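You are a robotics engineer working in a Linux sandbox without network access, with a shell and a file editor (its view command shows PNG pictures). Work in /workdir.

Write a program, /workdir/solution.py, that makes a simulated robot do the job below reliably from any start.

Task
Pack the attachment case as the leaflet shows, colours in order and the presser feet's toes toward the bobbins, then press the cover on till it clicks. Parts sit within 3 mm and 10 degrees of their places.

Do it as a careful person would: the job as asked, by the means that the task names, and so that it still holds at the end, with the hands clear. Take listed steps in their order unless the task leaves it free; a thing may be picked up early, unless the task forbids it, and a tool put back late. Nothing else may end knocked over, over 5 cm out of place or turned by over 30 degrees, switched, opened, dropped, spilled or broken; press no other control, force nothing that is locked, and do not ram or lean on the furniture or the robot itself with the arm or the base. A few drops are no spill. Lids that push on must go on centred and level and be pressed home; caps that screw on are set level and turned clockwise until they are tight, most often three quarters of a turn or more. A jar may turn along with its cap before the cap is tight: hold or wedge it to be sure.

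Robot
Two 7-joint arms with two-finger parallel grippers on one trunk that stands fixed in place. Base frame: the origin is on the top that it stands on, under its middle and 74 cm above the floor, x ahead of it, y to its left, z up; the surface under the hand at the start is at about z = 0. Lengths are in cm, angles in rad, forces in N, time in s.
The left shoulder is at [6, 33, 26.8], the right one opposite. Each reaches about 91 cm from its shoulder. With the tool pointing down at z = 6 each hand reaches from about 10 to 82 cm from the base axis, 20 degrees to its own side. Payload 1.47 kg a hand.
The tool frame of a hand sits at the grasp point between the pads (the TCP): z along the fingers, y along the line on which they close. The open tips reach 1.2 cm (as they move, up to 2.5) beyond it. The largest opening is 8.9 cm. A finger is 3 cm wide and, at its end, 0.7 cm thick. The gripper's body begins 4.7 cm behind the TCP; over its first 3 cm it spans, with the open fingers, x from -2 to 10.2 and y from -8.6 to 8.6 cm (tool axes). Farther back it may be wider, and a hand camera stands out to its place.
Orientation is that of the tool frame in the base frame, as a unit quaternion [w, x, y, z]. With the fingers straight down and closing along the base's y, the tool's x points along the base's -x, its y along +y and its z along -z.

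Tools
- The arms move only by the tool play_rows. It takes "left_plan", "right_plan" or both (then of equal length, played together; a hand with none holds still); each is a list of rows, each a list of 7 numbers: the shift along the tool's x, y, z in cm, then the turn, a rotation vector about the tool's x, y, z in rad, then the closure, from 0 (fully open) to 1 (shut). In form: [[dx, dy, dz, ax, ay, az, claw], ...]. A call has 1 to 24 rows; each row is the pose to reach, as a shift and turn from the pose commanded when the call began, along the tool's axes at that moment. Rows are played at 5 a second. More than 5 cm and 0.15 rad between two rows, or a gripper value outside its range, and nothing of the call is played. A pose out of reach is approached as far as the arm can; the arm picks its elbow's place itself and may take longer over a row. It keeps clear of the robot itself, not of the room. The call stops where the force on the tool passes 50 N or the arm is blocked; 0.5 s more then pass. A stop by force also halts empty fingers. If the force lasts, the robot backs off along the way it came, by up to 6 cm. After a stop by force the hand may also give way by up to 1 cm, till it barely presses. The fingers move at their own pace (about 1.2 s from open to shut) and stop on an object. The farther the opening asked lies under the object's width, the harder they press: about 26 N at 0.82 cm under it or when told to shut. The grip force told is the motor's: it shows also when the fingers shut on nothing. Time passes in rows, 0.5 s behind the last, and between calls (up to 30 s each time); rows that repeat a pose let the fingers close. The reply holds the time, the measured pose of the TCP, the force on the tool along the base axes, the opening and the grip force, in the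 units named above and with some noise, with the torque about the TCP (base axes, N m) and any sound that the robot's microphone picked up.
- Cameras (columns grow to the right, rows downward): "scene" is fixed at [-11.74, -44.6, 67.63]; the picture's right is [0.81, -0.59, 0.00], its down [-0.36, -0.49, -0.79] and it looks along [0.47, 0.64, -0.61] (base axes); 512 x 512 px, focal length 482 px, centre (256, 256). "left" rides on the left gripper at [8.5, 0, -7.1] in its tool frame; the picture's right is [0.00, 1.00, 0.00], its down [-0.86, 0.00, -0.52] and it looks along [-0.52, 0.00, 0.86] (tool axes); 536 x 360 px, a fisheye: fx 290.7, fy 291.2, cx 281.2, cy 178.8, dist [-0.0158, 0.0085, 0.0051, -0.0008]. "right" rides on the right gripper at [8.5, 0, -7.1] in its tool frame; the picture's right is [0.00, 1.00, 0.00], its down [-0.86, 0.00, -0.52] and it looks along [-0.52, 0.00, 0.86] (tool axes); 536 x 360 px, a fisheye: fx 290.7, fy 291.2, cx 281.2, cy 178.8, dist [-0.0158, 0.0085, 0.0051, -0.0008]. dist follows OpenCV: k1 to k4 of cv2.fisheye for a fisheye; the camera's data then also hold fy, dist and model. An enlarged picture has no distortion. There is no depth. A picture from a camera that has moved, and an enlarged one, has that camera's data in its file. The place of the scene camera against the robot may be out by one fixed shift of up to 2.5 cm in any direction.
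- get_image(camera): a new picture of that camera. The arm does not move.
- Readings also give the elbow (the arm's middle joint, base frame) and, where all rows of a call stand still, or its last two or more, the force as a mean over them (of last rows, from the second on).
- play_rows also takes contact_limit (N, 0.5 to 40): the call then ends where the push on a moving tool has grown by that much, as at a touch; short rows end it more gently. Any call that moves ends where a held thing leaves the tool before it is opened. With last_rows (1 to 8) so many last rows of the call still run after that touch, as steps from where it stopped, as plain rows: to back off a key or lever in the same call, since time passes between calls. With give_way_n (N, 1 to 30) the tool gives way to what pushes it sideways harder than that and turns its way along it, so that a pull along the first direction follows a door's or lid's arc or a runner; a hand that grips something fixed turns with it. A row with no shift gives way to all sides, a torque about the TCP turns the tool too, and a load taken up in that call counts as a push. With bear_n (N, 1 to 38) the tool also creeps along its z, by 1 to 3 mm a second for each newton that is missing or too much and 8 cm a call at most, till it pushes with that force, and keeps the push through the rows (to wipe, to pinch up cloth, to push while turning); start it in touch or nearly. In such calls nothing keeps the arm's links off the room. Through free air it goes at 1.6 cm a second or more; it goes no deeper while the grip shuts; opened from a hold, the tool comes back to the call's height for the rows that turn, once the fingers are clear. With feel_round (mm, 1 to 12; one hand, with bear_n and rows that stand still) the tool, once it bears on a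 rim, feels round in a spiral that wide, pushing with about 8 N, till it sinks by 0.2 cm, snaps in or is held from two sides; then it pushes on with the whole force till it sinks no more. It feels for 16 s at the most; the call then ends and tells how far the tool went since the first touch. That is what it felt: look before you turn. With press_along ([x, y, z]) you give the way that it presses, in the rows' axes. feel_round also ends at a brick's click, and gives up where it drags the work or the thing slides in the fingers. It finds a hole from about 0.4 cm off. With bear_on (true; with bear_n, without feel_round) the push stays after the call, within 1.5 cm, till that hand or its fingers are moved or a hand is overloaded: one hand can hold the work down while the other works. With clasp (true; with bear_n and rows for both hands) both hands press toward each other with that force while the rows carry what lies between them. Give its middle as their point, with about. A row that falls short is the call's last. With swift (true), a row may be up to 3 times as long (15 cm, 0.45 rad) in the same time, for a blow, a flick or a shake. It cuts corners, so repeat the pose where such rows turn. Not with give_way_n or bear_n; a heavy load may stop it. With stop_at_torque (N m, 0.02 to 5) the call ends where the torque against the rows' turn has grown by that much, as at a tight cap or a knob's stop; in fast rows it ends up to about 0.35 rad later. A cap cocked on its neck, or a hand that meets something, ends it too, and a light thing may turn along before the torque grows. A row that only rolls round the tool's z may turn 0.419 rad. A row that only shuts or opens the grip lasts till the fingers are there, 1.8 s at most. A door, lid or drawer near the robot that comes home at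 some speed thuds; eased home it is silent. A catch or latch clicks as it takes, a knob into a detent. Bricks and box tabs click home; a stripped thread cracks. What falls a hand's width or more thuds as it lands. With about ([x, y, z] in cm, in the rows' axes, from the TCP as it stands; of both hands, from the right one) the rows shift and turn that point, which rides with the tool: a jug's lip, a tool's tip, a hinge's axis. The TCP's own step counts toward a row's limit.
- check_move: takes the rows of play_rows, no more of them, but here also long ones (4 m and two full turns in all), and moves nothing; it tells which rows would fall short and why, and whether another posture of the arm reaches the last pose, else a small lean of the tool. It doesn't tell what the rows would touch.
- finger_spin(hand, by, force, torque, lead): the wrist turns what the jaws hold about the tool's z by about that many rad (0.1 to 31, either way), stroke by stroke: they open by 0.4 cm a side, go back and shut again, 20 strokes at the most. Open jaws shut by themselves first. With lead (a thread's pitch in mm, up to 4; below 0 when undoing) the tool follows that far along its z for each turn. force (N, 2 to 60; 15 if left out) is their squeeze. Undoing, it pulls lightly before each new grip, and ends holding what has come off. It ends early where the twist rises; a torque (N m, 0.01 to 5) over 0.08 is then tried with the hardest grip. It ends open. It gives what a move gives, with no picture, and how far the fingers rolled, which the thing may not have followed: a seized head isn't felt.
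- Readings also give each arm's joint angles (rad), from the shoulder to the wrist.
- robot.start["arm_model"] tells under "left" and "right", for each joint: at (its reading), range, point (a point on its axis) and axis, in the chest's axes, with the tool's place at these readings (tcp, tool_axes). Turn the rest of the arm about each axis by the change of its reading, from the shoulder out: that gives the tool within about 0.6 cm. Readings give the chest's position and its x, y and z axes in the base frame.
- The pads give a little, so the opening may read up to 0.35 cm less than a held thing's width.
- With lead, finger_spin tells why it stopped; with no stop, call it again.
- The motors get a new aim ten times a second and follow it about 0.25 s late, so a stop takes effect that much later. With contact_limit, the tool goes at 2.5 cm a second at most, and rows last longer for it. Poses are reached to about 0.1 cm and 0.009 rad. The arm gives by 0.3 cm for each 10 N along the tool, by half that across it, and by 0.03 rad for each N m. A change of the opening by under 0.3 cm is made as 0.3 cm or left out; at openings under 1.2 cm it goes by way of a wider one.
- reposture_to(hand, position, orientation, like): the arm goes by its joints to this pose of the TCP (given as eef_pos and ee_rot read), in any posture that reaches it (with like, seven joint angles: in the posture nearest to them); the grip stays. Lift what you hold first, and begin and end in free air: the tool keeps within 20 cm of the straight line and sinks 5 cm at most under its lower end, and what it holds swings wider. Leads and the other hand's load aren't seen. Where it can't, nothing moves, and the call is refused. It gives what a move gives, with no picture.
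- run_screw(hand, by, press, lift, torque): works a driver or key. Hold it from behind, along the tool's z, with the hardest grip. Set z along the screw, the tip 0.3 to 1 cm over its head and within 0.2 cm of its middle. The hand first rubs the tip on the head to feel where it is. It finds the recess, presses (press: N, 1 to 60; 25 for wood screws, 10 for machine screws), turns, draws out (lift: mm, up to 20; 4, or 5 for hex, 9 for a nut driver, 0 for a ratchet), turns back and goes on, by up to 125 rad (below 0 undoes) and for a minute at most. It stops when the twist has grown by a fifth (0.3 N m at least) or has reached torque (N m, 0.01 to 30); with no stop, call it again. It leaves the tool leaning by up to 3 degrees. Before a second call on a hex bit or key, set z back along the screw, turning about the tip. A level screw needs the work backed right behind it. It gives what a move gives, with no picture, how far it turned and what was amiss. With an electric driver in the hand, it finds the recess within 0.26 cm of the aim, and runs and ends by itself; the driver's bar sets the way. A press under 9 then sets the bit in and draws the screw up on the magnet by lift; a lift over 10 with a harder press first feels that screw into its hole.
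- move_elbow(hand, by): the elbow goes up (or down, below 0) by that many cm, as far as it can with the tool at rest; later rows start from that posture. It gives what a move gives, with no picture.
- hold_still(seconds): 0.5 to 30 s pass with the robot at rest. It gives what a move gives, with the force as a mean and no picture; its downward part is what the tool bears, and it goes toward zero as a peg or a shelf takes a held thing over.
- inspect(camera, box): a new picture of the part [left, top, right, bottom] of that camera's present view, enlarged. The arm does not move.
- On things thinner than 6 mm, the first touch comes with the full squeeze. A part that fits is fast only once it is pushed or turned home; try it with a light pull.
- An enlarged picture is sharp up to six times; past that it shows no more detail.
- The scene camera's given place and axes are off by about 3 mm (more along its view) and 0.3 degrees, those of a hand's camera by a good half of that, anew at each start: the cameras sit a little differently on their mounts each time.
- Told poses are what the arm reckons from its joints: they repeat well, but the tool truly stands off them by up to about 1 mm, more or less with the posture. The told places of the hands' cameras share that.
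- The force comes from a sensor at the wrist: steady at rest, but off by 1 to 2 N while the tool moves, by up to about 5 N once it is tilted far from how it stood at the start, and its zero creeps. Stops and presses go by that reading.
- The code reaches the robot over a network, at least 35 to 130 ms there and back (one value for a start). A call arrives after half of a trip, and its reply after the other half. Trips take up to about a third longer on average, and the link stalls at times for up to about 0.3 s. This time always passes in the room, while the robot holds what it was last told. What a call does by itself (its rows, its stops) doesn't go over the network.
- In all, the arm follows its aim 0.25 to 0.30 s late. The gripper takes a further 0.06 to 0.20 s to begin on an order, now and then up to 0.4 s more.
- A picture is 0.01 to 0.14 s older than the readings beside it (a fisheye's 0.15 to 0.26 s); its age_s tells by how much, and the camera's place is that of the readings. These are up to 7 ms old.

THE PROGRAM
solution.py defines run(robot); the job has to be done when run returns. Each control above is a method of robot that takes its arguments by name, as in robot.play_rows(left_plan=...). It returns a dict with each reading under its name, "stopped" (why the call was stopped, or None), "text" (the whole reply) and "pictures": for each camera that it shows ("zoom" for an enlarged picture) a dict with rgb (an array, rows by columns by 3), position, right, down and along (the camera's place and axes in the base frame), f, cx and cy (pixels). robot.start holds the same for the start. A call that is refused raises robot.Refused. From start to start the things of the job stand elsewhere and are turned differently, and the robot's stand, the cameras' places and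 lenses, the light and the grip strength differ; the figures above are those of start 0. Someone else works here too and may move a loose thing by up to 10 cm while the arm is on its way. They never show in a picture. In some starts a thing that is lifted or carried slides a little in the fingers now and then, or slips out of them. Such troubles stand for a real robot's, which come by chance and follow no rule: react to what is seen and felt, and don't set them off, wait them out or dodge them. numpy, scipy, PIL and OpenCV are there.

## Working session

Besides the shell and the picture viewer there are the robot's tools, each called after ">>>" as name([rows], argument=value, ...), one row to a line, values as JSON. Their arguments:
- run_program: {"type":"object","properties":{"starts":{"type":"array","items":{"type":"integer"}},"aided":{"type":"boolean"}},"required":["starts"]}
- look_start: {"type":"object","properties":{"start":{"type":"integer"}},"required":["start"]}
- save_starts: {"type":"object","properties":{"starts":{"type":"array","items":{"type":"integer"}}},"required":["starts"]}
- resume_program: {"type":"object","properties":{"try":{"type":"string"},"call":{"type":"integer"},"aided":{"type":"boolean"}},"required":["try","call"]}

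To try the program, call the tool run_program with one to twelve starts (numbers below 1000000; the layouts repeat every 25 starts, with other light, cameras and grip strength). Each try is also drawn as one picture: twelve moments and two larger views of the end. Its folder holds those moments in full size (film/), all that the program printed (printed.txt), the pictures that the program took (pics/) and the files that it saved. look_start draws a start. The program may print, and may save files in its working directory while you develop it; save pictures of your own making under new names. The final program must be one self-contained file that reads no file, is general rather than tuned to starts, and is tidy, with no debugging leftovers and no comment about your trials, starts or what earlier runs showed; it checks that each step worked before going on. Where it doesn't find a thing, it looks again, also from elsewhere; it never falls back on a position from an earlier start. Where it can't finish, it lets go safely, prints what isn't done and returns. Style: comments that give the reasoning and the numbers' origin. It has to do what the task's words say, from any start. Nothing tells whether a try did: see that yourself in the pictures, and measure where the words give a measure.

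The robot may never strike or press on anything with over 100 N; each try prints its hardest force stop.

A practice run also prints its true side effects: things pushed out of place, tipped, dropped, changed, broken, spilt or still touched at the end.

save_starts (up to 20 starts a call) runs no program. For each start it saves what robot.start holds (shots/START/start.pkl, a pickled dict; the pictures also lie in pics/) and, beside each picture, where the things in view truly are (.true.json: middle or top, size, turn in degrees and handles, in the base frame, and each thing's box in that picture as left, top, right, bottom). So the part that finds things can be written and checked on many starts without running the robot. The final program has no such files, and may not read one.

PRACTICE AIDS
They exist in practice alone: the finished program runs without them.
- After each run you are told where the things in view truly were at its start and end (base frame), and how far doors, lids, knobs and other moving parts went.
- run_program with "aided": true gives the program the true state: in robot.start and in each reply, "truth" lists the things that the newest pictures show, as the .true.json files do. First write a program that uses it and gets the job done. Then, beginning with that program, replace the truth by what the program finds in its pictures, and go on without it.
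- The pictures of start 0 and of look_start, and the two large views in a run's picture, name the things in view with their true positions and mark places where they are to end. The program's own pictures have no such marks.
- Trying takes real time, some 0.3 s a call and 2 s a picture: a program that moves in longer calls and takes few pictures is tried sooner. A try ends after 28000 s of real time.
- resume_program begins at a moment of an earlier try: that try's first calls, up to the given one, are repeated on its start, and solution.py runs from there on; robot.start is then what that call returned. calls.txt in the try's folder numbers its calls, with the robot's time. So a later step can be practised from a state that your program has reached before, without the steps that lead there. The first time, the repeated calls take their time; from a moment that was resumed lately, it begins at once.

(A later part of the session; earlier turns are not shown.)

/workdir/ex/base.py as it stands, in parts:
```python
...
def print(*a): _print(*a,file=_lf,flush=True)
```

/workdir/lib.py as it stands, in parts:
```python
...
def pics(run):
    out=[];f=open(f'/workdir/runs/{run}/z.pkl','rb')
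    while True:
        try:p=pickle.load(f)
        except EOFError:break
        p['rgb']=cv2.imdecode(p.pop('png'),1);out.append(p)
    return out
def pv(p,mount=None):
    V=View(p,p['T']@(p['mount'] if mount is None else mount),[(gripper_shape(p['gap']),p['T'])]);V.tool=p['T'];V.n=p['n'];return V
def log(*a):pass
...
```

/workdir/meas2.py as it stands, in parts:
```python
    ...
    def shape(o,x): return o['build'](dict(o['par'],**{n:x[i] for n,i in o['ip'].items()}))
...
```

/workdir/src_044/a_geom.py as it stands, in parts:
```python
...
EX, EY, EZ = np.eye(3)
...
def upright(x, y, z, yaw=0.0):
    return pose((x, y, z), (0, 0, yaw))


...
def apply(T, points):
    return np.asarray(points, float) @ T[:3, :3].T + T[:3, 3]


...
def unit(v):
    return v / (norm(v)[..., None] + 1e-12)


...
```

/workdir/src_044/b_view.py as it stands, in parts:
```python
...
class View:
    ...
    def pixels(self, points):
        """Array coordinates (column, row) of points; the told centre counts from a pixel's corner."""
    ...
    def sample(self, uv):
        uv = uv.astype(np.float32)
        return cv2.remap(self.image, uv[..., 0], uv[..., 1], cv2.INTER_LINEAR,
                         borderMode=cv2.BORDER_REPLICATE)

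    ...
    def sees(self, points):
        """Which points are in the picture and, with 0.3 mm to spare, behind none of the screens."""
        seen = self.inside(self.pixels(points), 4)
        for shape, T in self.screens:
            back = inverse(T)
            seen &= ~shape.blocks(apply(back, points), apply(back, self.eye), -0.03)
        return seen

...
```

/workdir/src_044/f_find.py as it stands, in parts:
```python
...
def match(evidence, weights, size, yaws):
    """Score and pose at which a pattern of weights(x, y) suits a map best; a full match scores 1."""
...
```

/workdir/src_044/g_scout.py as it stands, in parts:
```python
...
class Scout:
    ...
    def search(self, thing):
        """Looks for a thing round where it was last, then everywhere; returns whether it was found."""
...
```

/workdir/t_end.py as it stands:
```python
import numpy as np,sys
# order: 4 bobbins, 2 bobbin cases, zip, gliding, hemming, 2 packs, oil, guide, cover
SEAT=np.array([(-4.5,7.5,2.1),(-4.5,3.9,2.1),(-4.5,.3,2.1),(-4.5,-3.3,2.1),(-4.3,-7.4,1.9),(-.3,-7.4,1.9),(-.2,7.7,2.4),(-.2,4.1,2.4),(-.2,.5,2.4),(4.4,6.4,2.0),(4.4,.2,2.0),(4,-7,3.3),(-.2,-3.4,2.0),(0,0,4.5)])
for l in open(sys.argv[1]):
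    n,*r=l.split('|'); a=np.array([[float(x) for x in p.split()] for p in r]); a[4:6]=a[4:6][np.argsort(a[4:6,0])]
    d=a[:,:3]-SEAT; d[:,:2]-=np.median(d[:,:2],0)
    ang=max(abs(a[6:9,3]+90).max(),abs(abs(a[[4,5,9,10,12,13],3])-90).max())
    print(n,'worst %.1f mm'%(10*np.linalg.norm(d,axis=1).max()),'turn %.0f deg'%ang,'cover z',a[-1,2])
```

>>> run_program(starts=[836,837,838,839,840,841,842,843,844,845,846,848])

```text
start 836: the program ran to its end; ended at 662 s after 453 calls; force stops 0; side effects: none; picture: runs/046_start836/film.png
truly, at the start (base frame, cm): plastic bobbin middle [45.5, 0.2, 0.5], turned 54.0 degrees; plastic bobbin middle [47.1, 16.0, 0.5], turned -118.0 degrees; plastic bobbin middle [52.0, -2.0, 0.5], turned -94.0 degrees; plastic bobbin middle [61.5, -4.1, 0.5], turned 35.0 degrees; bobbin case middle [30.7, 8.6, 0.7], turned 44.0 degrees; bobbin case middle [39.0, -12.9, 0.7], turned -116.0 degrees; zip foot middle [41.0, 1.9, 1.2], turned -23.0 degrees; gliding foot middle [39.6, -18.3, 1.2], turned 118.0 degrees; hemming foot middle [26.4, -9.2, 1.2], turned -67.0 degrees; needle pack middle [30.2, -15.4, 0.8], turned -11.0 degrees; needle pack middle [68.1, -4.8, 0.8], turned -76.0 degrees; oil bottle middle [45.8, 7.2, 2.1], turned -144.0 degrees; seam guide middle [21.1, 7.6, 0.8], turned -171.0 degrees; clear cover middle [25.3, 51.6, 3.5], turned 43.0 degrees; attachment case middle [36.0, 23.5, 1.3], turned -90.0 degrees; case leaflet middle [62.5, 32.1, 13.3], turned -91.0 degrees
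truly, at the end (base frame, cm): plastic bobbin middle [31.5, 31.0, 2.1], turned 55.0 degrees; plastic bobbin middle [31.4, 27.5, 2.1], turned -7.0 degrees; plastic bobbin middle [31.4, 23.9, 2.1], turned -94.0 degrees; plastic bobbin middle [31.5, 20.3, 2.1], turned 34.0 degrees; bobbin case middle [35.7, 16.1, 1.9], turned 90.0 degrees; bobbin case middle [31.7, 16.1, 1.9], turned -90.0 degrees; zip foot middle [35.8, 31.3, 2.4], turned -90.0 degrees; gliding foot middle [35.7, 27.7, 2.4], turned -90.0 degrees; hemming foot middle [35.8, 24.1, 2.4], turned -90.0 degrees; needle pack middle [40.4, 29.9, 2.0], turned 90.0 degrees; needle pack middle [40.4, 23.7, 2.0], turned -90.0 degrees; oil bottle middle [39.9, 16.5, 3.3], turned -142.0 degrees; seam guide middle [35.7, 20.1, 2.0], turned -90.0 degrees; clear cover middle [36.0, 23.5, 4.5], turned -90.0 degrees; winder leaflet middle [42.9, -60.0, 13.3], turned -90.0 degrees; scrap tray middle [19.0, -79.5, 1.3], turned -90.0 degrees
yellow bobbin: it is not where it was
yellow bobbin: it slipped out of the fingers
All parts are packed, and the cover has clicked home.

start 837: the program ran to its end; ended at 633 s after 421 calls; force stops 0; side effects: none; picture: runs/046_start837/film.png
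truly, at the start (base frame, cm): plastic bobbin middle [11.5, 4.4, 0.5], turned -3.0 degrees; plastic bobbin middle [38.0, 4.0, 0.5], turned 49.0 degrees; plastic bobbin middle [32.4, -16.3, 0.5], turned -135.0 degrees; plastic bobbin middle [38.6, -31.1, 0.5], turned -132.0 degrees; bobbin case middle [26.7, -33.1, 0.7], turned 82.0 degrees; bobbin case middle [37.3, 22.7, 0.7], turned -63.0 degrees; zip foot middle [29.9, -11.0, 1.2], turned 175.0 degrees; gliding foot middle [20.8, -3.1, 1.2], turned -148.0 degrees; hemming foot middle [25.4, -1.5, 1.2], turned 10.0 degrees; needle pack middle [28.1, -27.5, 0.8], turned 23.0 degrees; needle pack middle [51.0, -18.3, 0.8], turned 170.0 degrees; oil bottle middle [22.2, -8.8, 2.1], turned 78.0 degrees; seam guide middle [38.6, -11.0, 0.8], turned 96.0 degrees; clear cover middle [23.0, 38.9, 3.5], turned 108.0 degrees; case leaflet middle [52.6, 16.8, 13.3], turned -92.0 degrees; attachment case middle [26.0, 13.5, 1.3], turned -90.0 degrees
truly, at the end (base frame, cm): plastic bobbin middle [21.5, 21.0, 2.1], turned -3.0 degrees; plastic bobbin middle [21.5, 17.4, 2.1], turned -41.0 degrees; plastic bobbin middle [21.5, 13.8, 2.1], turned -135.0 degrees; plastic bobbin middle [21.5, 10.3, 2.1], turned -41.0 degrees; bobbin case middle [25.7, 6.1, 1.9], turned 90.0 degrees; bobbin case middle [21.7, 6.2, 1.9], turned -90.0 degrees; zip foot middle [25.8, 21.2, 2.4], turned -90.0 degrees; gliding foot middle [25.8, 17.6, 2.4], turned -90.0 degrees; hemming foot middle [25.8, 14.1, 2.4], turned -90.0 degrees; needle pack middle [30.4, 19.9, 2.0], turned 90.0 degrees; needle pack middle [30.5, 13.6, 2.0], turned -90.0 degrees; oil bottle middle [30.0, 6.5, 3.3], turned 78.0 degrees; seam guide middle [25.9, 10.1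, 2.0], turned 90.0 degrees; clear cover middle [26.0, 13.5, 4.5], turned 90.0 degrees; winder leaflet middle [32.9, -70.0, 13.3], turned -90.0 degrees; case leaflet middle [52.6, 16.8, 13.3], turned -92.0 degrees
purple needle pack: it does not go into its seat
All parts are packed, and the cover has clicked home.

start 838: the program ran to its end; ended at 569 s after 409 calls; force stops 0; side effects: none; picture: runs/046_start838/film.png
truly, at the start (base frame, cm): plastic bobbin middle [48.0, -7.3, 0.5], turned 162.0 degrees; plastic bobbin middle [17.5, 3.8, 0.5], turned -122.0 degrees; plastic bobbin middle [38.4, -28.2, 0.5], turned 7.0 degrees; plastic bobbin middle [9.8, -3.5, 0.5], turned 162.0 degrees; bobbin case middle [53.1, -16.6, 0.7], turned 155.0 degrees; bobbin case middle [27.5, -4.1, 0.7], turned 145.0 degrees; zip foot middle [31.9, -11.3, 1.2], turned -2.0 degrees; gliding foot middle [45.8, -0.3, 1.2], turned 70.0 degrees; hemming foot middle [22.5, -4.9, 1.2], turned 170.0 degrees; needle pack middle [35.5, -2.8, 0.8], turned 142.0 degrees; needle pack middle [23.8, -17.9, 0.8], turned 74.0 degrees; oil bottle middle [17.6, 8.1, 2.1], turned 0.0 degrees; seam guide middle [15.3, 14.4, 0.8], turned 19.0 degrees; clear cover middle [24.1, 46.0, 3.5], turned -49.0 degrees; case leaflet middle [55.0, 25.2, 13.3], turned -83.0 degrees; attachment case middle [31.0, 18.5, 1.3], turned -90.0 degrees
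truly, at the end (base frame, cm): plastic bobbin middle [26.5, 25.9, 2.1], turned 161.0 degrees; plastic bobbin middle [26.5, 22.3, 2.1], turned -122.0 degrees; plastic bobbin middle [26.5, 18.7, 2.1], turned 98.0 degrees; plastic bobbin middle [26.5, 15.1, 2.1], turned -107.0 degrees; bobbin case middle [26.7, 11.0, 1.9], turned -90.0 degrees; bobbin case middle [30.7, 11.0, 1.9], turned 90.0 degrees; zip foot middle [30.8, 26.2, 2.4], turned -90.0 degrees; gliding foot middle [30.8, 22.5, 2.4], turned -90.0 degrees; hemming foot middle [30.8, 18.9, 2.4], turned -90.0 degrees; needle pack middle [35.4, 24.8, 2.0], turned 91.0 degrees; needle pack middle [35.4, 18.6, 2.0], turned 90.0 degrees; oil bottle middle [35.0, 11.5, 3.3], turned 0.0 degrees; seam guide middle [30.8, 14.9, 2.0], turned 90.0 degrees; clear cover middle [31.0, 18.4, 4.5], turned -90.0 degrees; winder leaflet middle [37.9, -65.0, 13.3], turned -90.0 degrees; scrap tray middle [14.0, -84.5, 1.3], turned -90.0 degrees
All parts are packed, and the cover has clicked home.

start 839: the program ran to its end; ended at 686 s after 468 calls; force stops 0; side effects: none; picture: runs/046_start839/film.png
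truly, at the start (base frame, cm): plastic bobbin middle [26.2, -3.0, 0.5], turned -59.0 degrees; plastic bobbin middle [37.0, -18.6, 0.5], turned 60.0 degrees; plastic bobbin middle [20.5, -4.9, 0.5], turned 140.0 degrees; plastic bobbin middle [30.5, -12.4, 0.5], turned 10.0 degrees; bobbin case middle [41.3, -9.5, 0.7], turned -73.0 degrees; bobbin case middle [56.5, -7.5, 0.7], turned 53.0 degrees; zip foot middle [5.3, 23.2, 1.2], turned 69.0 degrees; gliding foot middle [42.6, -0.6, 1.2], turned -142.0 degrees; hemming foot middle [49.0, -12.5, 1.2], turned 20.0 degrees; needle pack middle [52.6, 0.6, 0.8], turned 78.0 degrees; needle pack middle [35.6, -0.6, 0.8], turned -40.0 degrees; oil bottle middle [22.5, 1.8, 2.1], turned 34.0 degrees; seam guide middle [24.2, -13.6, 0.8], turned -3.0 degrees; clear cover middle [20.5, 50.8, 3.5], turned -50.0 degrees; case leaflet middle [51.5, 32.5, 13.3], turned -86.0 degrees; attachment case middle [26.0, 23.5, 1.3], turned -90.0 degrees
truly, at the end (base frame, cm): plastic bobbin middle [21.4, 31.0, 2.1], turned -59.0 degrees; plastic bobbin middle [21.5, 27.4, 2.1], turned 152.0 degrees; plastic bobbin middle [21.5, 23.8, 2.1], turned 141.0 degrees; plastic bobbin middle [21.5, 20.2, 2.1], turned 10.0 degrees; bobbin case middle [25.7, 16.1, 1.9], turned -90.0 degrees; bobbin case middle [21.6, 16.1, 1.9], turned 91.0 degrees; zip foot middle [25.8, 31.3, 2.4], turned -90.0 degrees; gliding foot middle [25.8, 27.6, 2.4], turned -90.0 degrees; hemming foot middle [25.8, 24.0, 2.4], turned -90.0 degrees; needle pack middle [30.4, 29.9, 2.0], turned 90.0 degrees; needle pack middle [30.4, 23.7, 2.0], turned -90.0 degrees; oil bottle middle [30.0, 16.5, 3.3], turned 35.0 degrees; seam guide middle [25.8, 20.1, 2.0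], turned 90.0 degrees; clear cover middle [26.0, 23.5, 4.5], turned -90.0 degrees; winder leaflet middle [32.9, -60.0, 13.3], turned -90.0 degrees; case leaflet middle [51.5, 32.5, 13.3], turned -86.0 degrees
purple needle pack: it slipped out of the fingers
cover: the jaws did not close on it as they should
All parts are packed, and the cover has clicked home.

start 840: the program ran to its end; ended at 679 s after 457 calls; force stops 0; side effects: none; picture: runs/046_start840/film.png
truly, at the start (base frame, cm): plastic bobbin middle [43.2, -17.5, 0.5], turned 134.0 degrees; plastic bobbin middle [31.9, -3.1, 0.5], turned -164.0 degrees; plastic bobbin middle [15.5, 4.2, 0.5], turned -33.0 degrees; plastic bobbin middle [23.9, 6.9, 0.5], turned 150.0 degrees; bobbin case middle [38.4, 7.5, 0.7], turned 86.0 degrees; bobbin case middle [48.7, 13.4, 0.7], turned 97.0 degrees; zip foot middle [20.7, -3.9, 1.2], turned 137.0 degrees; gliding foot middle [49.1, 35.1, 1.2], turned 73.0 degrees; hemming foot middle [46.9, 6.6, 1.2], turned -1.0 degrees; needle pack middle [33.3, 4.8, 0.8], turned 98.0 degrees; needle pack middle [49.6, -10.4, 0.8], turned -46.0 degrees; oil bottle middle [14.3, 16.4, 2.1], turned 176.0 degrees; seam guide middle [60.1, -10.9, 0.8], turned 127.0 degrees; clear cover middle [27.5, 52.3, 3.5], turned -44.0 degrees; attachment case middle [36.0, 23.5, 1.3], turned -90.0 degrees; case leaflet middle [63.2, 25.4, 13.3], turned -90.0 degrees
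truly, at the end (base frame, cm): plastic bobbin middle [31.5, 31.0, 2.1], turned -137.0 degrees; plastic bobbin middle [31.5, 27.4, 2.1], turned -72.0 degrees; plastic bobbin middle [31.5, 23.8, 2.1], turned 58.0 degrees; plastic bobbin middle [31.5, 20.2, 2.1], turned -81.0 degrees; bobbin case middle [35.7, 16.1, 1.9], turned 90.0 degrees; bobbin case middle [31.7, 16.1, 1.9], turned 90.0 degrees; zip foot middle [35.8, 31.2, 2.4], turned -90.0 degrees; gliding foot middle [35.8, 27.7, 2.4], turned -90.0 degrees; hemming foot middle [35.8, 24.0, 2.4], turned -90.0 degrees; needle pack middle [40.4, 29.9, 2.0], turned 90.0 degrees; needle pack middle [40.4, 23.8, 2.0], turned -90.0 degrees; oil bottle middle [40.0, 16.5, 3.3], turned 173.0 degrees; seam guide middle [35.8, 20.1, 2.0], turned 90.0 degrees; clear cover middle [36.0, 23.5, 4.5], turned -90.0 degrees; winder leaflet middle [42.9, -60.0, 13.3], turned -90.0 degrees; scrap tray middle [19.0, -79.5, 1.3], turned -90.0 degrees
blue bobbin: it slipped out of the fingers
orange needle pack: it slipped out of the fingers
All parts are packed, and the cover has clicked home.

start 841: the program ran to its end; ended at 538 s after 375 calls; force stops 0; side effects: none; picture: runs/046_start841/film.png
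truly, at the start (base frame, cm): plastic bobbin middle [38.5, -10.8, 0.5], turned 128.0 degrees; plastic bobbin middle [50.3, -7.5, 0.5], turned -37.0 degrees; plastic bobbin middle [49.5, -20.7, 0.5], turned -88.0 degrees; plastic bobbin middle [25.1, -7.8, 0.5], turned -136.0 degrees; bobbin case middle [36.7, -16.3, 0.7], turned 68.0 degrees; bobbin case middle [8.1, -14.2, 0.7], turned 77.0 degrees; zip foot middle [47.5, -13.0, 1.2], turned -58.0 degrees; gliding foot middle [42.1, 26.3, 1.2], turned -176.0 degrees; hemming foot middle [31.3, -19.4, 1.2], turned -155.0 degrees; needle pack middle [42.6, 20.0, 0.8], turned 110.0 degrees; needle pack middle [30.8, 2.1, 0.8], turned 5.0 degrees; oil bottle middle [32.1, -7.9, 2.1], turned 177.0 degrees; seam guide middle [16.7, -9.4, 0.8], turned -142.0 degrees; clear cover middle [25.0, 46.6, 3.5], turned -57.0 degrees; case leaflet middle [57.8, 19.6, 13.3], turned -91.0 degrees; attachment case middle [31.0, 18.5, 1.3], turned -90.0 degrees
truly, at the end (base frame, cm): plastic bobbin middle [26.5, 26.0, 2.1], turned -142.0 degrees; plastic bobbin middle [26.5, 22.4, 2.1], turned 159.0 degrees; plastic bobbin middle [26.5, 18.8, 2.1], turned 1.0 degrees; plastic bobbin middle [26.5, 15.2, 2.1], turned -46.0 degrees; bobbin case middle [30.7, 11.1, 1.9], turned 90.0 degrees; bobbin case middle [26.7, 11.1, 1.9], turned 89.0 degrees; zip foot middle [30.8, 26.3, 2.4], turned -90.0 degrees; gliding foot middle [30.8, 22.6, 2.4], turned -90.0 degrees; hemming foot middle [30.8, 19.0, 2.4], turned -90.0 degrees; needle pack middle [35.4, 24.9, 2.0], turned -90.0 degrees; needle pack middle [35.4, 18.7, 2.0], turned 90.0 degrees; oil bottle middle [35.0, 11.5, 3.3], turned 177.0 degrees; seam guide middle [30.8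, 15.1, 2.0], turned -90.0 degrees; clear cover middle [31.0, 18.5, 4.5], turned -90.0 degrees; winder leaflet middle [37.9, -65.0, 13.3], turned -90.0 degrees; scrap tray middle [14.0, -84.5, 1.3], turned -90.0 degrees
All parts are packed, and the cover has clicked home.

start 842: the program ran to its end; ended at 513 s after 354 calls; force stops 0; side effects: none; picture: runs/046_start842/film.png
truly, at the start (base frame, cm): plastic bobbin middle [61.8, 4.6, 0.5], turned 64.0 degrees; plastic bobbin middle [43.1, 4.4, 0.5], turned 94.0 degrees; plastic bobbin middle [34.0, 7.6, 0.5], turned 152.0 degrees; plastic bobbin middle [38.4, 6.0, 0.5], turned -26.0 degrees; bobbin case middle [36.1, -15.9, 0.7], turned -17.0 degrees; bobbin case middle [21.4, -16.6, 0.7], turned -138.0 degrees; zip foot middle [39.4, 0.2, 1.2], turned -107.0 degrees; gliding foot middle [45.4, 9.9, 1.2], turned -72.0 degrees; hemming foot middle [55.8, 2.2, 1.2], turned 98.0 degrees; needle pack middle [45.2, -15.9, 0.8], turned 121.0 degrees; needle pack middle [22.7, -5.3, 0.8], turned -29.0 degrees; oil bottle middle [50.8, -11.2, 2.1], turned 42.0 degrees; seam guide middle [21.8, 12.2, 0.8], turned -140.0 degrees; clear cover middle [25.5, 51.2, 3.5], turned -131.0 degrees; case leaflet middle [62.0, 34.1, 13.3], turned -89.0 degrees; attachment case middle [36.0, 23.5, 1.3], turned -90.0 degrees
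truly, at the end (base frame, cm): plastic bobbin middle [31.5, 31.0, 2.1], turned 68.0 degrees; plastic bobbin middle [31.5, 27.4, 2.1], turned -176.0 degrees; plastic bobbin middle [31.5, 23.8, 2.1], turned -111.0 degrees; plastic bobbin middle [31.5, 20.2, 2.1], turned -22.0 degrees; bobbin case middle [31.8, 16.0, 1.9], turned -90.0 degrees; bobbin case middle [35.7, 16.1, 1.9], turned -90.0 degrees; zip foot middle [35.8, 31.2, 2.4], turned -89.0 degrees; gliding foot middle [35.9, 27.6, 2.4], turned -90.0 degrees; hemming foot middle [35.8, 24.0, 2.4], turned -90.0 degrees; needle pack middle [40.4, 29.9, 2.0], turned 90.0 degrees; needle pack middle [40.5, 23.7, 2.0], turned 90.0 degrees; oil bottle middle [40.1, 16.5, 3.3], turned 42.0 degrees; seam guide middle [35.8, 20.1, 2.0], turned -90.0 degrees; clear cover middle [36.0, 23.5, 4.5], turned 90.0 degrees; winder leaflet middle [42.9, -60.0, 13.3], turned -90.0 degrees; scrap tray middle [19.0, -79.5, 1.3], turned -90.0 degrees
All parts are packed, and the cover has clicked home.

start 843: the program ran to its end; ended at 761 s after 492 calls; force stops 0; side effects: none; picture: runs/046_start843/film.png
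truly, at the start (base frame, cm): plastic bobbin middle [46.0, -4.3, 0.5], turned -85.0 degrees; plastic bobbin middle [25.6, -8.4, 0.5], turned 131.0 degrees; plastic bobbin middle [32.7, 4.2, 0.5], turned -164.0 degrees; plastic bobbin middle [22.7, 6.4, 0.5], turned 150.0 degrees; bobbin case middle [54.4, -10.4, 0.7], turned -119.0 degrees; bobbin case middle [31.1, -19.0, 0.7], turned -13.0 degrees; zip foot middle [35.6, -10.9, 1.2], turned 106.0 degrees; gliding foot middle [66.3, -13.3, 1.2], turned -144.0 degrees; hemming foot middle [49.7, 3.2, 1.2], turned 85.0 degrees; needle pack middle [39.6, 5.7, 0.8], turned 122.0 degrees; needle pack middle [27.4, -2.4, 0.8], turned 180.0 degrees; oil bottle middle [47.1, 15.3, 2.1], turned -169.0 degrees; seam guide middle [15.9, -3.9, 0.8], turned 150.0 degrees; clear cover middle [26.4, 50.7, 3.5], turned 69.0 degrees; attachment case middle [36.0, 23.5, 1.3], turned -90.0 degrees; case leaflet middle [62.3, 29.4, 13.3], turned -91.0 degrees
truly, at the end (base frame, cm): plastic bobbin middle [31.5, 31.0, 2.1], turned -36.0 degrees; plastic bobbin middle [31.4, 27.4, 2.1], turned 132.0 degrees; plastic bobbin middle [31.4, 23.8, 2.1], turned -158.0 degrees; plastic bobbin middle [31.5, 20.2, 2.1], turned 151.0 degrees; bobbin case middle [35.6, 16.1, 1.9], turned -90.0 degrees; bobbin case middle [31.6, 16.2, 1.9], turned 90.0 degrees; zip foot middle [35.8, 31.3, 2.4], turned -90.0 degrees; gliding foot middle [35.7, 27.6, 2.4], turned -90.0 degrees; hemming foot middle [35.7, 24.0, 2.4], turned -90.0 degrees; needle pack middle [40.3, 29.9, 2.0], turned 90.0 degrees; needle pack middle [40.3, 23.7, 2.0], turned 90.0 degrees; oil bottle middle [39.9, 16.6, 3.3], turned -168.0 degrees; seam guide middle [35.7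, 20.1, 2.0], turned -90.0 degrees; clear cover middle [35.9, 23.5, 4.5], turned 90.0 degrees; winder leaflet middle [42.9, -60.0, 13.3], turned -90.0 degrees; scrap tray middle [19.0, -79.5, 1.3], turned -90.0 degrees
red bobbin: it is not where it was
purple needle pack: it slipped out of the fingers
purple needle pack: it slipped out of the fingers
All parts are packed, and the cover has clicked home.

start 844: the program ran to its end; ended at 657 s after 446 calls; force stops 0; side effects: none; picture: runs/046_start844/film.png
truly, at the start (base frame, cm): plastic bobbin middle [41.0, -5.5, 0.5], turned 170.0 degrees; plastic bobbin middle [56.4, -9.7, 0.5], turned -25.0 degrees; plastic bobbin middle [20.1, -19.0, 0.5], turned 67.0 degrees; plastic bobbin middle [19.8, 15.1, 0.5], turned -111.0 degrees; bobbin case middle [46.8, -2.5, 0.7], turned -96.0 degrees; bobbin case middle [12.8, 12.6, 0.7], turned 52.0 degrees; zip foot middle [48.0, -18.1, 1.2], turned 171.0 degrees; gliding foot middle [30.0, -8.3, 1.2], turned 95.0 degrees; hemming foot middle [41.9, 1.0, 1.2], turned 89.0 degrees; needle pack middle [32.6, 0.6, 0.8], turned 21.0 degrees; needle pack middle [8.4, 4.6, 0.8], turned -112.0 degrees; oil bottle middle [20.4, 8.6, 2.1], turned 13.0 degrees; seam guide middle [27.7, 35.9, 0.8], turned 152.0 degrees; clear cover middle [28.1, 53.2, 3.5], turned -62.0 degrees; case leaflet middle [56.6, 25.3, 13.3], turned -90.0 degrees; attachment case middle [31.0, 18.5, 1.3], turned -90.0 degrees
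truly, at the end (base frame, cm): plastic bobbin middle [26.5, 26.0, 2.1], turned 174.0 degrees; plastic bobbin middle [26.5, 22.4, 2.1], turned 68.0 degrees; plastic bobbin middle [26.5, 18.8, 2.1], turned 158.0 degrees; plastic bobbin middle [26.5, 15.2, 2.1], turned -111.0 degrees; bobbin case middle [30.7, 11.2, 1.9], turned -90.0 degrees; bobbin case middle [26.7, 11.1, 1.9], turned 90.0 degrees; zip foot middle [30.9, 26.2, 2.4], turned -89.0 degrees; gliding foot middle [30.8, 22.6, 2.4], turned -90.0 degrees; hemming foot middle [30.8, 19.0, 2.4], turned -90.0 degrees; needle pack middle [35.5, 24.9, 2.0], turned 90.0 degrees; needle pack middle [35.4, 18.7, 2.0], turned -90.0 degrees; oil bottle middle [35.0, 11.6, 3.3], turned 12.0 degrees; seam guide middle [30.8, 15.1, 2.0], turned 90.0 degrees; clear cover middle [31.0, 18.5, 4.5], turned -90.0 degrees; winder leaflet middle [37.9, -65.0, 13.3], turned -90.0 degrees; scrap tray middle [14.0, -84.5, 1.3], turned -90.0 degrees
green bobbin: it is not where it was
All parts are packed, and the cover has clicked home.

start 845: the program ran to its end; ended at 574 s after 420 calls; force stops 0; side effects: none; picture: runs/046_start845/film.png
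truly, at the start (base frame, cm): plastic bobbin middle [43.2, -1.8, 0.5], turned 105.0 degrees; plastic bobbin middle [41.3, -21.1, 0.5], turned 96.0 degrees; plastic bobbin middle [22.1, 9.0, 0.5], turned -126.0 degrees; plastic bobbin middle [48.7, 4.4, 0.5], turned 145.0 degrees; bobbin case middle [62.7, -16.8, 0.7], turned -156.0 degrees; bobbin case middle [47.9, 16.6, 0.7], turned 17.0 degrees; zip foot middle [38.9, -12.6, 1.2], turned 0.0 degrees; gliding foot middle [48.5, -0.7, 1.2], turned 112.0 degrees; hemming foot middle [53.6, -24.2, 1.2], turned -44.0 degrees; needle pack middle [26.0, -13.8, 0.8], turned -151.0 degrees; needle pack middle [60.1, -8.6, 0.8], turned -100.0 degrees; oil bottle middle [32.8, -8.8, 2.1], turned 32.0 degrees; seam guide middle [47.5, 27.6, 0.8], turned -179.0 degrees; clear cover middle [25.0, 47.9, 3.5], turned 126.0 degrees; attachment case middle [36.0, 18.5, 1.3], turned -90.0 degrees; case leaflet middle [62.2, 24.2, 13.3], turned -89.0 degrees
truly, at the end (base frame, cm): plastic bobbin middle [31.5, 26.0, 2.1], turned 107.0 degrees; plastic bobbin middle [31.5, 22.4, 2.1], turned 143.0 degrees; plastic bobbin middle [31.5, 18.8, 2.1], turned -125.0 degrees; plastic bobbin middle [31.5, 15.2, 2.1], turned -125.0 degrees; bobbin case middle [31.7, 11.2, 1.9], turned -90.0 degrees; bobbin case middle [35.7, 11.2, 1.9], turned -89.0 degrees; zip foot middle [35.8, 26.2, 2.4], turned -90.0 degrees; gliding foot middle [35.8, 22.5, 2.4], turned -90.0 degrees; hemming foot middle [35.8, 19.1, 2.4], turned -90.0 degrees; needle pack middle [40.4, 24.9, 2.0], turned -90.0 degrees; needle pack middle [40.4, 18.6, 2.0], turned -89.0 degrees; oil bottle middle [40.0, 11.5, 3.3], turned 32.0 degrees; seam guide middle [35.8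, 15.1, 2.0], turned -90.0 degrees; clear cover middle [36.0, 18.5, 4.5], turned 90.0 degrees; winder leaflet middle [42.9, -65.0, 13.3], turned -90.0 degrees; scrap tray middle [19.0, -84.5, 1.3], turned -90.0 degrees
yellow bobbin: it slipped out of the fingers
orange needle pack: it is not where it was
All parts are packed, and the cover has clicked home.

start 846: the program ran to its end; ended at 561 s after 393 calls; force stops 0; side effects: none; picture: runs/046_start846/film.png
truly, at the start (base frame, cm): plastic bobbin middle [21.9, -19.1, 0.5], turned 105.0 degrees; plastic bobbin middle [44.2, -30.4, 0.5], turned 74.0 degrees; plastic bobbin middle [64.3, -44.0, 0.5], turned 113.0 degrees; plastic bobbin middle [15.5, -28.7, 0.5], turned -155.0 degrees; bobbin case middle [38.6, -64.5, 0.7], turned -13.0 degrees; bobbin case middle [20.8, -49.8, 0.7], turned 99.0 degrees; zip foot middle [47.9, -25.8, 1.2], turned -123.0 degrees; gliding foot middle [24.5, -9.3, 1.2], turned 138.0 degrees; hemming foot middle [28.6, -35.0, 1.2], turned 123.0 degrees; needle pack middle [40.4, -57.6, 0.8], turned 64.0 degrees; needle pack middle [32.9, -41.3, 0.8], turned -10.0 degrees; oil bottle middle [50.5, -31.7, 2.1], turned -31.0 degrees; seam guide middle [38.3, -33.5, 0.8], turned 127.0 degrees; clear cover middle [19.9, 7.2, 3.5], turned 11.0 degrees; case leaflet middle [57.3, -0.3, 13.3], turned -84.0 degrees; attachment case middle [36.0, -16.5, 1.3], turned -90.0 degrees
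truly, at the end (base frame, cm): plastic bobbin middle [31.5, -9.1, 2.1], turned 104.0 degrees; plastic bobbin middle [31.4, -12.7, 2.1], turned 158.0 degrees; plastic bobbin middle [31.5, -16.3, 2.1], turned 113.0 degrees; plastic bobbin middle [31.5, -19.9, 2.1], turned -156.0 degrees; bobbin case middle [31.7, -23.9, 1.9], turned 90.0 degrees; bobbin case middle [35.7, -24.0, 1.9], turned -90.0 degrees; zip foot middle [35.8, -8.8, 2.4], turned -90.0 degrees; gliding foot middle [35.8, -12.4, 2.4], turned -90.0 degrees; hemming foot middle [35.7, -16.1, 2.4], turned -90.0 degrees; needle pack middle [40.4, -10.1, 2.0], turned 90.0 degrees; needle pack middle [40.4, -16.3, 2.0], turned 90.0 degrees; oil bottle middle [40.0, -23.5, 3.3], turned -33.0 degrees; seam guide middle [35.8, -19.9, 2.0], turned 90.0 degrees; clear cover middle [36.0, -16.5, 4.5], turned -90.0 degrees; case leaflet middle [57.3, -0.3, 13.3], turned -84.0 degrees; felt washer middle [5.5, -83.2, 1.9], turned -90.0 degrees
All parts are packed, and the cover has clicked home.

start 848: the program ran to its end; ended at 494 s after 341 calls; force stops 0; side effects: none; picture: runs/046_start848/film.png
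truly, at the start (base frame, cm): plastic bobbin middle [23.6, -57.3, 0.5], turned -33.0 degrees; plastic bobbin middle [62.9, -42.1, 0.5], turned 154.0 degrees; plastic bobbin middle [23.9, -52.8, 0.5], turned -74.0 degrees; plastic bobbin middle [35.4, -37.4, 0.5], turned -176.0 degrees; bobbin case middle [40.4, -45.7, 0.7], turned 140.0 degrees; bobbin case middle [64.0, -37.1, 0.7], turned 89.0 degrees; zip foot middle [41.7, -33.8, 1.2], turned 51.0 degrees; gliding foot middle [45.2, -46.0, 1.2], turned -142.0 degrees; hemming foot middle [33.5, -48.5, 1.2], turned 13.0 degrees; needle pack middle [57.5, -43.0, 0.8], turned -179.0 degrees; needle pack middle [21.3, -29.0, 0.8], turned 151.0 degrees; oil bottle middle [40.4, -2.2, 2.1], turned -32.0 degrees; seam guide middle [50.6, -35.7, 0.8], turned -133.0 degrees; clear cover middle [18.1, 9.8, 3.5], turned 15.0 degrees; case leaflet middle [60.2, -7.6, 13.3], turned -90.0 degrees; attachment case middle [36.0, -16.5, 1.3], turned -90.0 degrees
truly, at the end (base frame, cm): plastic bobbin middle [31.5, -9.0, 2.1], turned 56.0 degrees; plastic bobbin middle [31.5, -12.6, 2.1], turned -117.0 degrees; plastic bobbin middle [31.4, -16.2, 2.1], turned 17.0 degrees; plastic bobbin middle [31.4, -19.8, 2.1], turned -176.0 degrees; bobbin case middle [35.7, -24.0, 1.9], turned -90.0 degrees; bobbin case middle [31.7, -23.9, 1.9], turned 90.0 degrees; zip foot middle [35.8, -8.8, 2.4], turned -90.0 degrees; gliding foot middle [35.8, -12.5, 2.4], turned -90.0 degrees; hemming foot middle [35.7, -16.1, 2.4], turned -90.0 degrees; needle pack middle [40.3, -10.1, 2.0], turned -90.0 degrees; needle pack middle [40.4, -16.4, 2.0], turned 90.0 degrees; oil bottle middle [40.0, -23.5, 3.3], turned -32.0 degrees; seam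 guide middle [35.8, -20.0, 2.0], turned -90.0 degrees; clear cover middle [36.0, -16.5, 4.5], turned -90.0 degrees; felt washer middle [5.5, -83.2, 1.9], turned -90.0 degrees
All parts are packed, and the cover has clicked home.
```

```bash
cd /workdir && cat > end046.txt <<'E'
836|31.5 31.0 2.1 0|31.4 27.5 2.1 0|31.4 23.9 2.1 0|31.5 20.3 2.1 0|35.7 16.1 1.9 90|31.7 16.1 1.9 -90|35.8 31.3 2.4 -90|35.7 27.7 2.4 -90|35.8 24.1 2.4 -90|40.4 29.9 2.0 90|40.4 23.7 2.0 -90|39.9 16.5 3.3 0|35.7 20.1 2.0 -90|36.0 23.5 4.5 -90
837|21.5 21.0 2.1 0|21.5 17.4 2.1 0|21.5 13.8 2.1 0|21.5 10.3 2.1 0|25.7 6.1 1.9 90|21.7 6.2 1.9 -90|25.8 21.2 2.4 -90|25.8 17.6 2.4 -90|25.8 14.1 2.4 -90|30.4 19.9 2.0 90|30.5 13.6 2.0 -90|30.0 6.5 3.3 0|25.9 10.1 2.0 90|26.0 13.5 4.5 90
838|26.5 25.9 2.1 0|26.5 22.3 2.1 0|26.5 18.7 2.1 0|26.5 15.1 2.1 0|26.7 11.0 1.9 -90|30.7 11.0 1.9 90|30.8 26.2 2.4 -90|30.8 22.5 2.4 -90|30.8 18.9 2.4 -90|35.4 24.8 2.0 91|35.4 18.6 2.0 90|35.0 11.5 3.3 0|30.8 14.9 2.0 90|31.0 18.4 4.5 -90
839|21.4 31.0 2.1 0|21.5 27.4 2.1 0|21.5 23.8 2.1 0|21.5 20.2 2.1 0|25.7 16.1 1.9 -90|21.6 16.1 1.9 91|25.8 31.3 2.4 -90|25.8 27.6 2.4 -90|25.8 24.0 2.4 -90|30.4 29.9 2.0 90|30.4 23.7 2.0 -90|30.0 16.5 3.3 0|25.8 20.1 2.0 90|26.0 23.5 4.5 -90
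840|31.5 31.0 2.1 0|31.5 27.4 2.1 0|31.5 23.8 2.1 0|31.5 20.2 2.1 0|35.7 16.1 1.9 90|31.7 16.1 1.9 90|35.8 31.2 2.4 -90|35.8 27.7 2.4 -90|35.8 24.0 2.4 -90|40.4 29.9 2.0 90|40.4 23.8 2.0 -90|40.0 16.5 3.3 0|35.8 20.1 2.0 90|36.0 23.5 4.5 -90
841|26.5 26.0 2.1 0|26.5 22.4 2.1 0|26.5 18.8 2.1 0|26.5 15.2 2.1 0|30.7 11.1 1.9 90|26.7 11.1 1.9 89|30.8 26.3 2.4 -90|30.8 22.6 2.4 -90|30.8 19.0 2.4 -90|35.4 24.9 2.0 -90|35.4 18.7 2.0 90|35.0 11.5 3.3 0|30.8 15.1 2.0 -90|31.0 18.5 4.5 -90
842|31.5 31.0 2.1 0|31.5 27.4 2.1 0|31.5 23.8 2.1 0|31.5 20.2 2.1 0|31.8 16.0 1.9 -90|35.7 16.1 1.9 -90|35.8 31.2 2.4 -89|35.9 27.6 2.4 -90|35.8 24.0 2.4 -90|40.4 29.9 2.0 90|40.5 23.7 2.0 90|40.1 16.5 3.3 0|35.8 20.1 2.0 -90|36.0 23.5 4.5 90
843|31.5 31.0 2.1 0|31.4 27.4 2.1 0|31.4 23.8 2.1 0|31.5 20.2 2.1 0|35.6 16.1 1.9 -90|31.6 16.2 1.9 90|35.8 31.3 2.4 -90|35.7 27.6 2.4 -90|35.7 24.0 2.4 -90|40.3 29.9 2.0 90|40.3 23.7 2.0 90|39.9 16.6 3.3 0|35.7 20.1 2.0 -90|35.9 23.5 4.5 90
844|26.5 26.0 2.1 0|26.5 22.4 2.1 0|26.5 18.8 2.1 0|26.5 15.2 2.1 0|30.7 11.2 1.9 -90|26.7 11.1 1.9 90|30.9 26.2 2.4 -89|30.8 22.6 2.4 -90|30.8 19.0 2.4 -90|35.5 24.9 2.0 90|35.4 18.7 2.0 -90|35.0 11.6 3.3 0|30.8 15.1 2.0 90|31.0 18.5 4.5 -90
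845|31.5 26.0 2.1 0|31.5 22.4 2.1 0|31.5 18.8 2.1 0|31.5 15.2 2.1 0|31.7 11.2 1.9 -90|35.7 11.2 1.9 -89|35.8 26.2 2.4 -90|35.8 22.5 2.4 -90|35.8 19.1 2.4 -90|40.4 24.9 2.0 -90|40.4 18.6 2.0 -89|40.0 11.5 3.3 0|35.8 15.1 2.0 -90|36.0 18.5 4.5 90
846|31.5 -9.1 2.1 0|31.4 -12.7 2.1 0|31.5 -16.3 2.1 0|31.5 -19.9 2.1 0|31.7 -23.9 1.9 90|35.7 -24.0 1.9 -90|35.8 -8.8 2.4 -90|35.8 -12.4 2.4 -90|35.7 -16.1 2.4 -90|40.4 -10.1 2.0 90|40.4 -16.3 2.0 90|40.0 -23.5 3.3 0|35.8 -19.9 2.0 90|36.0 -16.5 4.5 -90
848|31.5 -9.0 2.1 0|31.5 -12.6 2.1 0|31.4 -16.2 2.1 0|31.4 -19.8 2.1 0|35.7 -24.0 1.9 -90|31.7 -23.9 1.9 90|35.8 -8.8 2.4 -90|35.8 -12.5 2.4 -90|35.7 -16.1 2.4 -90|40.3 -10.1 2.0 -90|40.4 -16.4 2.0 90|40.0 -23.5 3.3 0|35.8 -20.0 2.0 -90|36.0 -16.5 4.5 -90
E
python t_end.py end046.txt; cat runs/044_*/printed.txt runs/046_*/printed.txt | sed 's/^[^:]*: //' | sort | uniq -c; echo "tries with a slip: $(grep -l slipped runs/044_*/printed.txt runs/046_*/printed.txt | wc -l)"; md5sum solution.py; ls runs/046_start843/pics runs/046_start843/film | tail -22; ls runs/046_start839/pics | tail
```

```text
836 worst 1.4 mm turn 0 deg cover z 4.5
837 worst 1.4 mm turn 0 deg cover z 4.5
838 worst 1.0 mm turn 1 deg cover z 4.5
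839 worst 1.0 mm turn 1 deg cover z 4.5
840 worst 1.0 mm turn 0 deg cover z 4.5
841 worst 1.0 mm turn 1 deg cover z 4.5
842 worst 1.4 mm turn 1 deg cover z 4.5
843 worst 1.4 mm turn 0 deg cover z 4.5
844 worst 1.0 mm turn 1 deg cover z 4.5
845 worst 1.0 mm turn 1 deg cover z 4.5
846 worst 1.4 mm turn 0 deg cover z 4.5
848 worst 1.4 mm turn 0 deg cover z 4.5
     24 All parts are packed, and the cover has clicked home.
      1 it does not go into its seat
      8 it is not where it was
     11 it slipped out of the fingers
      1 the arm fell short of its way
      1 the jaws did not close on it as they should
tries with a slip: 8
d8cb25760c8eed446194712ac754e8de  solution.py
484_zoom.json
484_zoom.png
489_zoom.json
489_zoom.png
490_zoom.json
490_zoom.png
495_zoom.json
495_zoom.png
499_zoom.json
499_zoom.png
506_zoom.json
506_zoom.png
507_zoom.json
507_zoom.png
512_zoom.json
512_zoom.png
517_zoom.json
517_zoom.png
522_zoom.json
522_zoom.png
531_zoom.json
531_zoom.png
489_left.json
489_left.png
490_zoom.json
490_zoom.png
496_zoom.json
496_zoom.png
499_zoom.json
499_zoom.png
504_zoom.json
504_zoom.png
```

View /workdir/runs/046_start839/film.png

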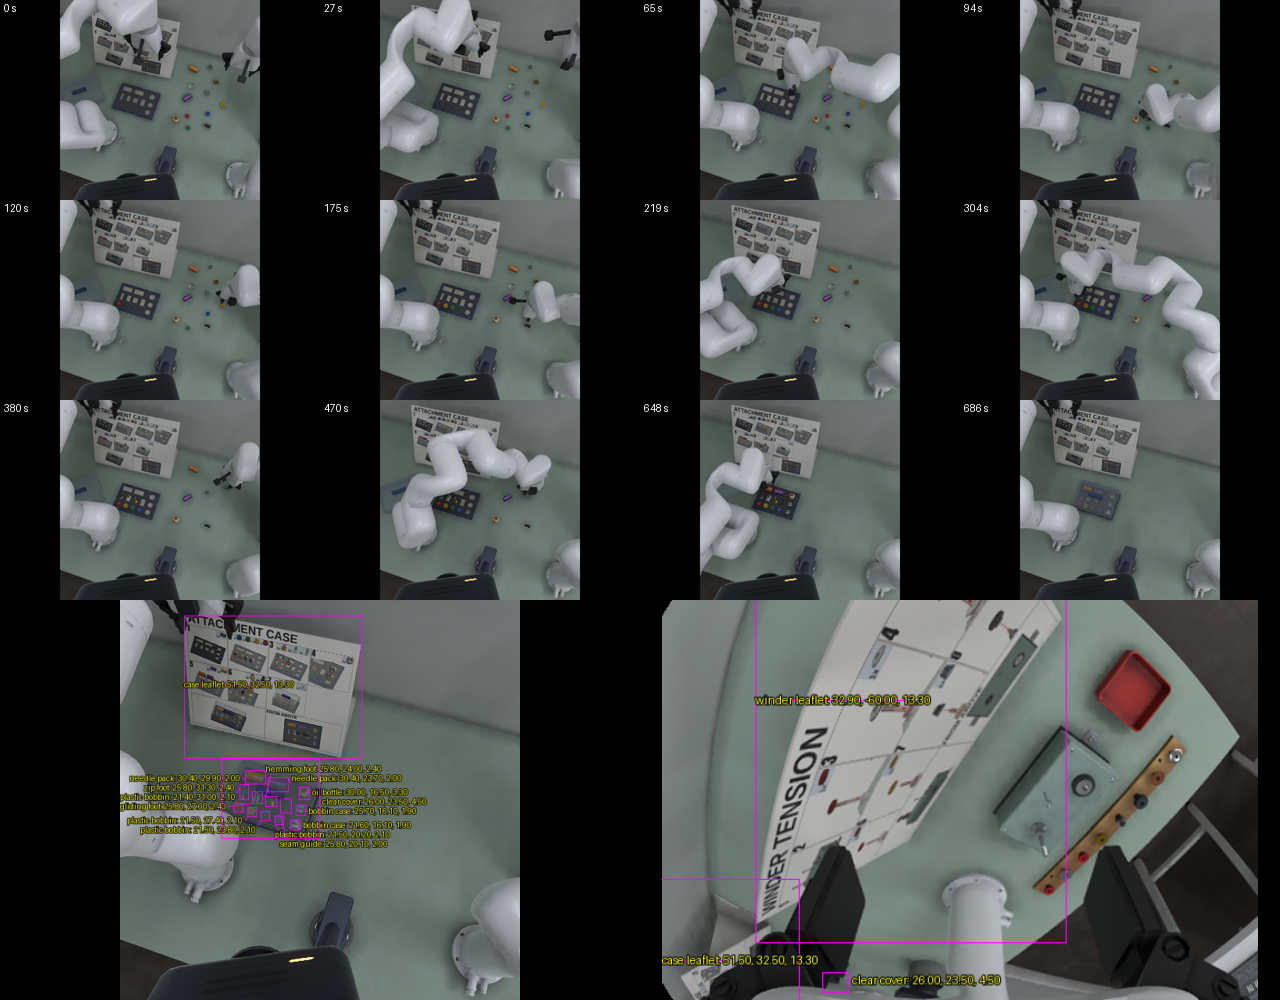

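```bash
cd /workdir && python - <<'E'
import cv2,numpy as np
ims=[cv2.imread('runs/046_start843/pics/%d_zoom.png'%n) for n in (517,522,531)]
ims=[cv2.resize(np.clip(i*1.4,0,255).astype(np.uint8),(int(i.shape[1]*430/i.shape[0]),430)) for i in ims]
cv2.imwrite('v_end.png',np.hstack(ims))
E
```

```text
(no output)
```

View /workdir/v_end.png

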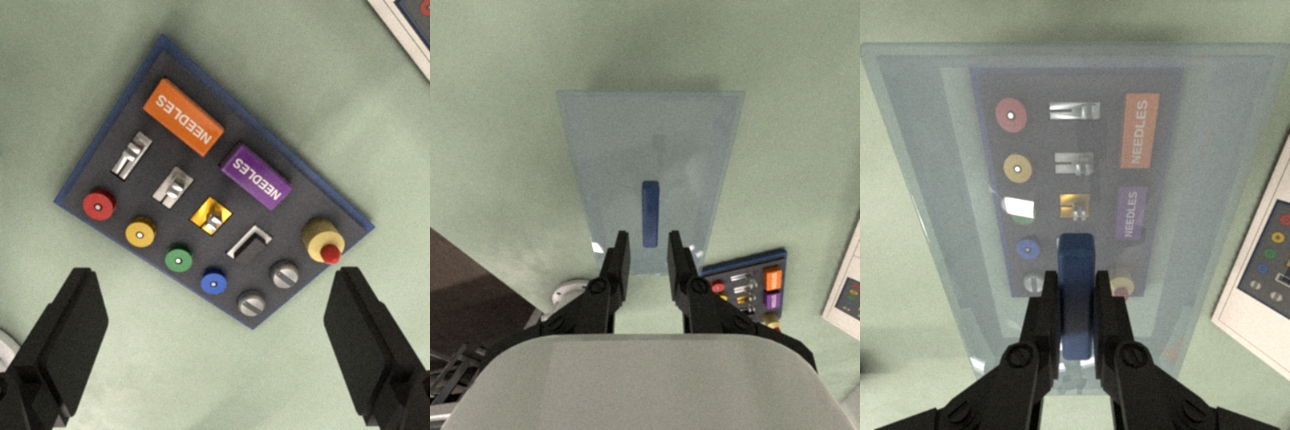

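```bash
cd /workdir && ls ex v pics | head -60; ls runs | head -12; head -30 t_leaf.py | cut -c1-160; for d in runs/001* runs/002*; do echo $d $(ls $d/pics | wc -l) $(ls $d | tr '\n' ' ' | cut -c1-200); done
```

```text
ex:
base.py
cover.py
drops.py
e1.py
e2.py
e3.py
e4.py
e5.py
e6.py
e7.py
s1.py
s2.py
snap.py
stat.py
track.py
up.py

pics:

v:
a.png
b.png
cls.pkl
fall.pkl
held.pkl
nw.txt
o1.txt
o2.txt
parts.pkl
s1.txt
s2.txt
s41.txt
scenes0.png
scenes18.png
scenes9.png
shift1.txt
sim_0_0.txt
sim_0_0_36_13.txt
sim_0_0_36_3.txt
sim_0_0_41_8.txt
sim_0_1.txt
sim_0_11.txt
sim_0_12.txt
sim_0_13.txt
sim_0_21.txt
sim_0_22.txt
sim_0_23.txt
sim_0_24.txt
sim_0_41.txt
sim_10_0.txt
sim_10_0_36_-6.txt
sim_10_0_36_3.txt
sim_10_0_36_8.txt
sim_10_1.txt
sim_10_21.txt
sim_10_22.txt
sim_10_23.txt
sim_10_24.txt
sim_10_41.txt
003_start7
004_start7
005_start0
006_start11
006_start20
006_start8
007_start0
008_start0
009_start0
010_start0
011_start0
012_start0
from lib import *
import sys,time
def spot2(charts, low, high):
    def weights(x, y):
        return (1.0 * within(x, y - 1.25, 42, 2) - within(x, y + 1.25, 42, 2)
                - 4.0 * within(abs(x) - 23, y - 1.25, 3, 2))
    paper = [c.seen & ~c.table & (c.tint[..., 2] > c.green[2] - 0.25) for c in charts]
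    evidence = sum(1.0 * p - c.table for p, c in zip(paper, charts)) / np.maximum(sum(c.seen for c in charts), 1)
    evidence *= ((charts[0].points[..., :2] > low) & (charts[0].points[..., :2] < high)).all(-1)
    out=[]
    for k in range(6):
        score, T = match(evidence, weights, 26, np.arange(144) * PI / 72)[0]
        if score<0.4: break
        x,y,_=np.moveaxis(apply(inverse(T),cell_points(0)),-1,0)
        evidence[within(x,y,42,5)]=0
        for reach in (1.5, 0.6):
            for chart in charts:
                T = fit(leaflet_shape(), T, chart.view, (0.5, 0.3, 0.01, 1e-4, 1e-4, 0.01), reach)
        w=[c.view.edges_of(leaflet_shape(),T)[3].sum() for c in charts]
        s=[support(leaflet_shape(),fit(leaflet_shape(), T, c.view, (0.3, 0.3, 0.3, 0.005, 0.005, 0.005), 0.6),c.view) for c in charts]
        print('   %.2f'%score,T[:2,3],'%.1f'%np.degrees(yaw_of(T)),'sup %.2f'%np.average(s,weights=np.array(w)+1e-6),np.array(s),np.array(w).round())
for r in sys.argv[1:]:
    n=int(r.split('start')[1])
    P=pics(r); S=[p for p in P if p['tag']=='survey' and p.get('model')=='fisheye'][:4]
    tr={t['name']:t for t in truth(n)}
    c=tr['attachment case']['centre']
    print(r,[(t['centre'],t.get('turned_deg')) for k,t in tr.items() if 'leaflet' in k])
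    spot2([Chart(pv(p)) for p in S],(-np.inf,c[1]-99),(c[0]+36,c[1]+62.5))
runs/001* 0
runs/002* 0ls: cannot access 'runs/001*/pics': No such file or directory
ls: cannot access 'runs/001*': No such file or directory
ls: cannot access 'runs/002*/pics': No such file or directory
ls: cannot access 'runs/002*': No such file or directory
```

```bash
cd /workdir && cat > t_panel.py <<'E'
from lib import *
import re
best=[]
for d in sorted(glob.glob('runs/04[35]*'))+sorted(glob.glob('runs/039*')):
    L=[l for l in open(d+'/log.txt') if re.match(r'\s*\S+ leaflet ',l)]
    if not L: continue
    m=re.search(r'\[(.*?)\] (\S+)',L[-1]); T=upright(*[float(x) for x in m.group(1).split()],0,np.radians(float(m.group(2))))
    up=unit(np.array([0,13.5,26.5])); front=T[:3,:3]@unit(np.array([0,-26.5,13.5]))
    P=lambda u,v: apply(T,np.asarray(u)[...,None]*EX+np.asarray(v)[...,None]*up)
    for p in pics(d[5:]):
        V=pv(p); c=P(np.array([6.,15,6,15]),np.array([1.5,1.5,7,7]))
        if V.sees(c).all() and front@unit(V.eye-c.mean(0))>0.4:
            a=cv2.contourArea(cv2.convexHull(V.pixels(c).astype(np.float32)))
            if len(best)<2 or a>best[-1][0]:
                u,v=np.meshgrid(np.linspace(-1,21,880),np.linspace(11,0,440))
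                best=sorted(best+[(a,d,p['n'],V.sample(V.pixels(P(u,v))))],key=lambda b:-b[0])[:2]
print([b[:3] for b in best])
cv2.imwrite('v_panel.png',np.clip(np.vstack([b[3] for b in best])*1.3,0,255).astype(np.uint8)[...,::-1])
E
timeout 500 python t_panel.py
```

```text
[(21694.999495420358, 'runs/039_start700', 54), (8441.827284862753, 'runs/039_start700', 84)]
```

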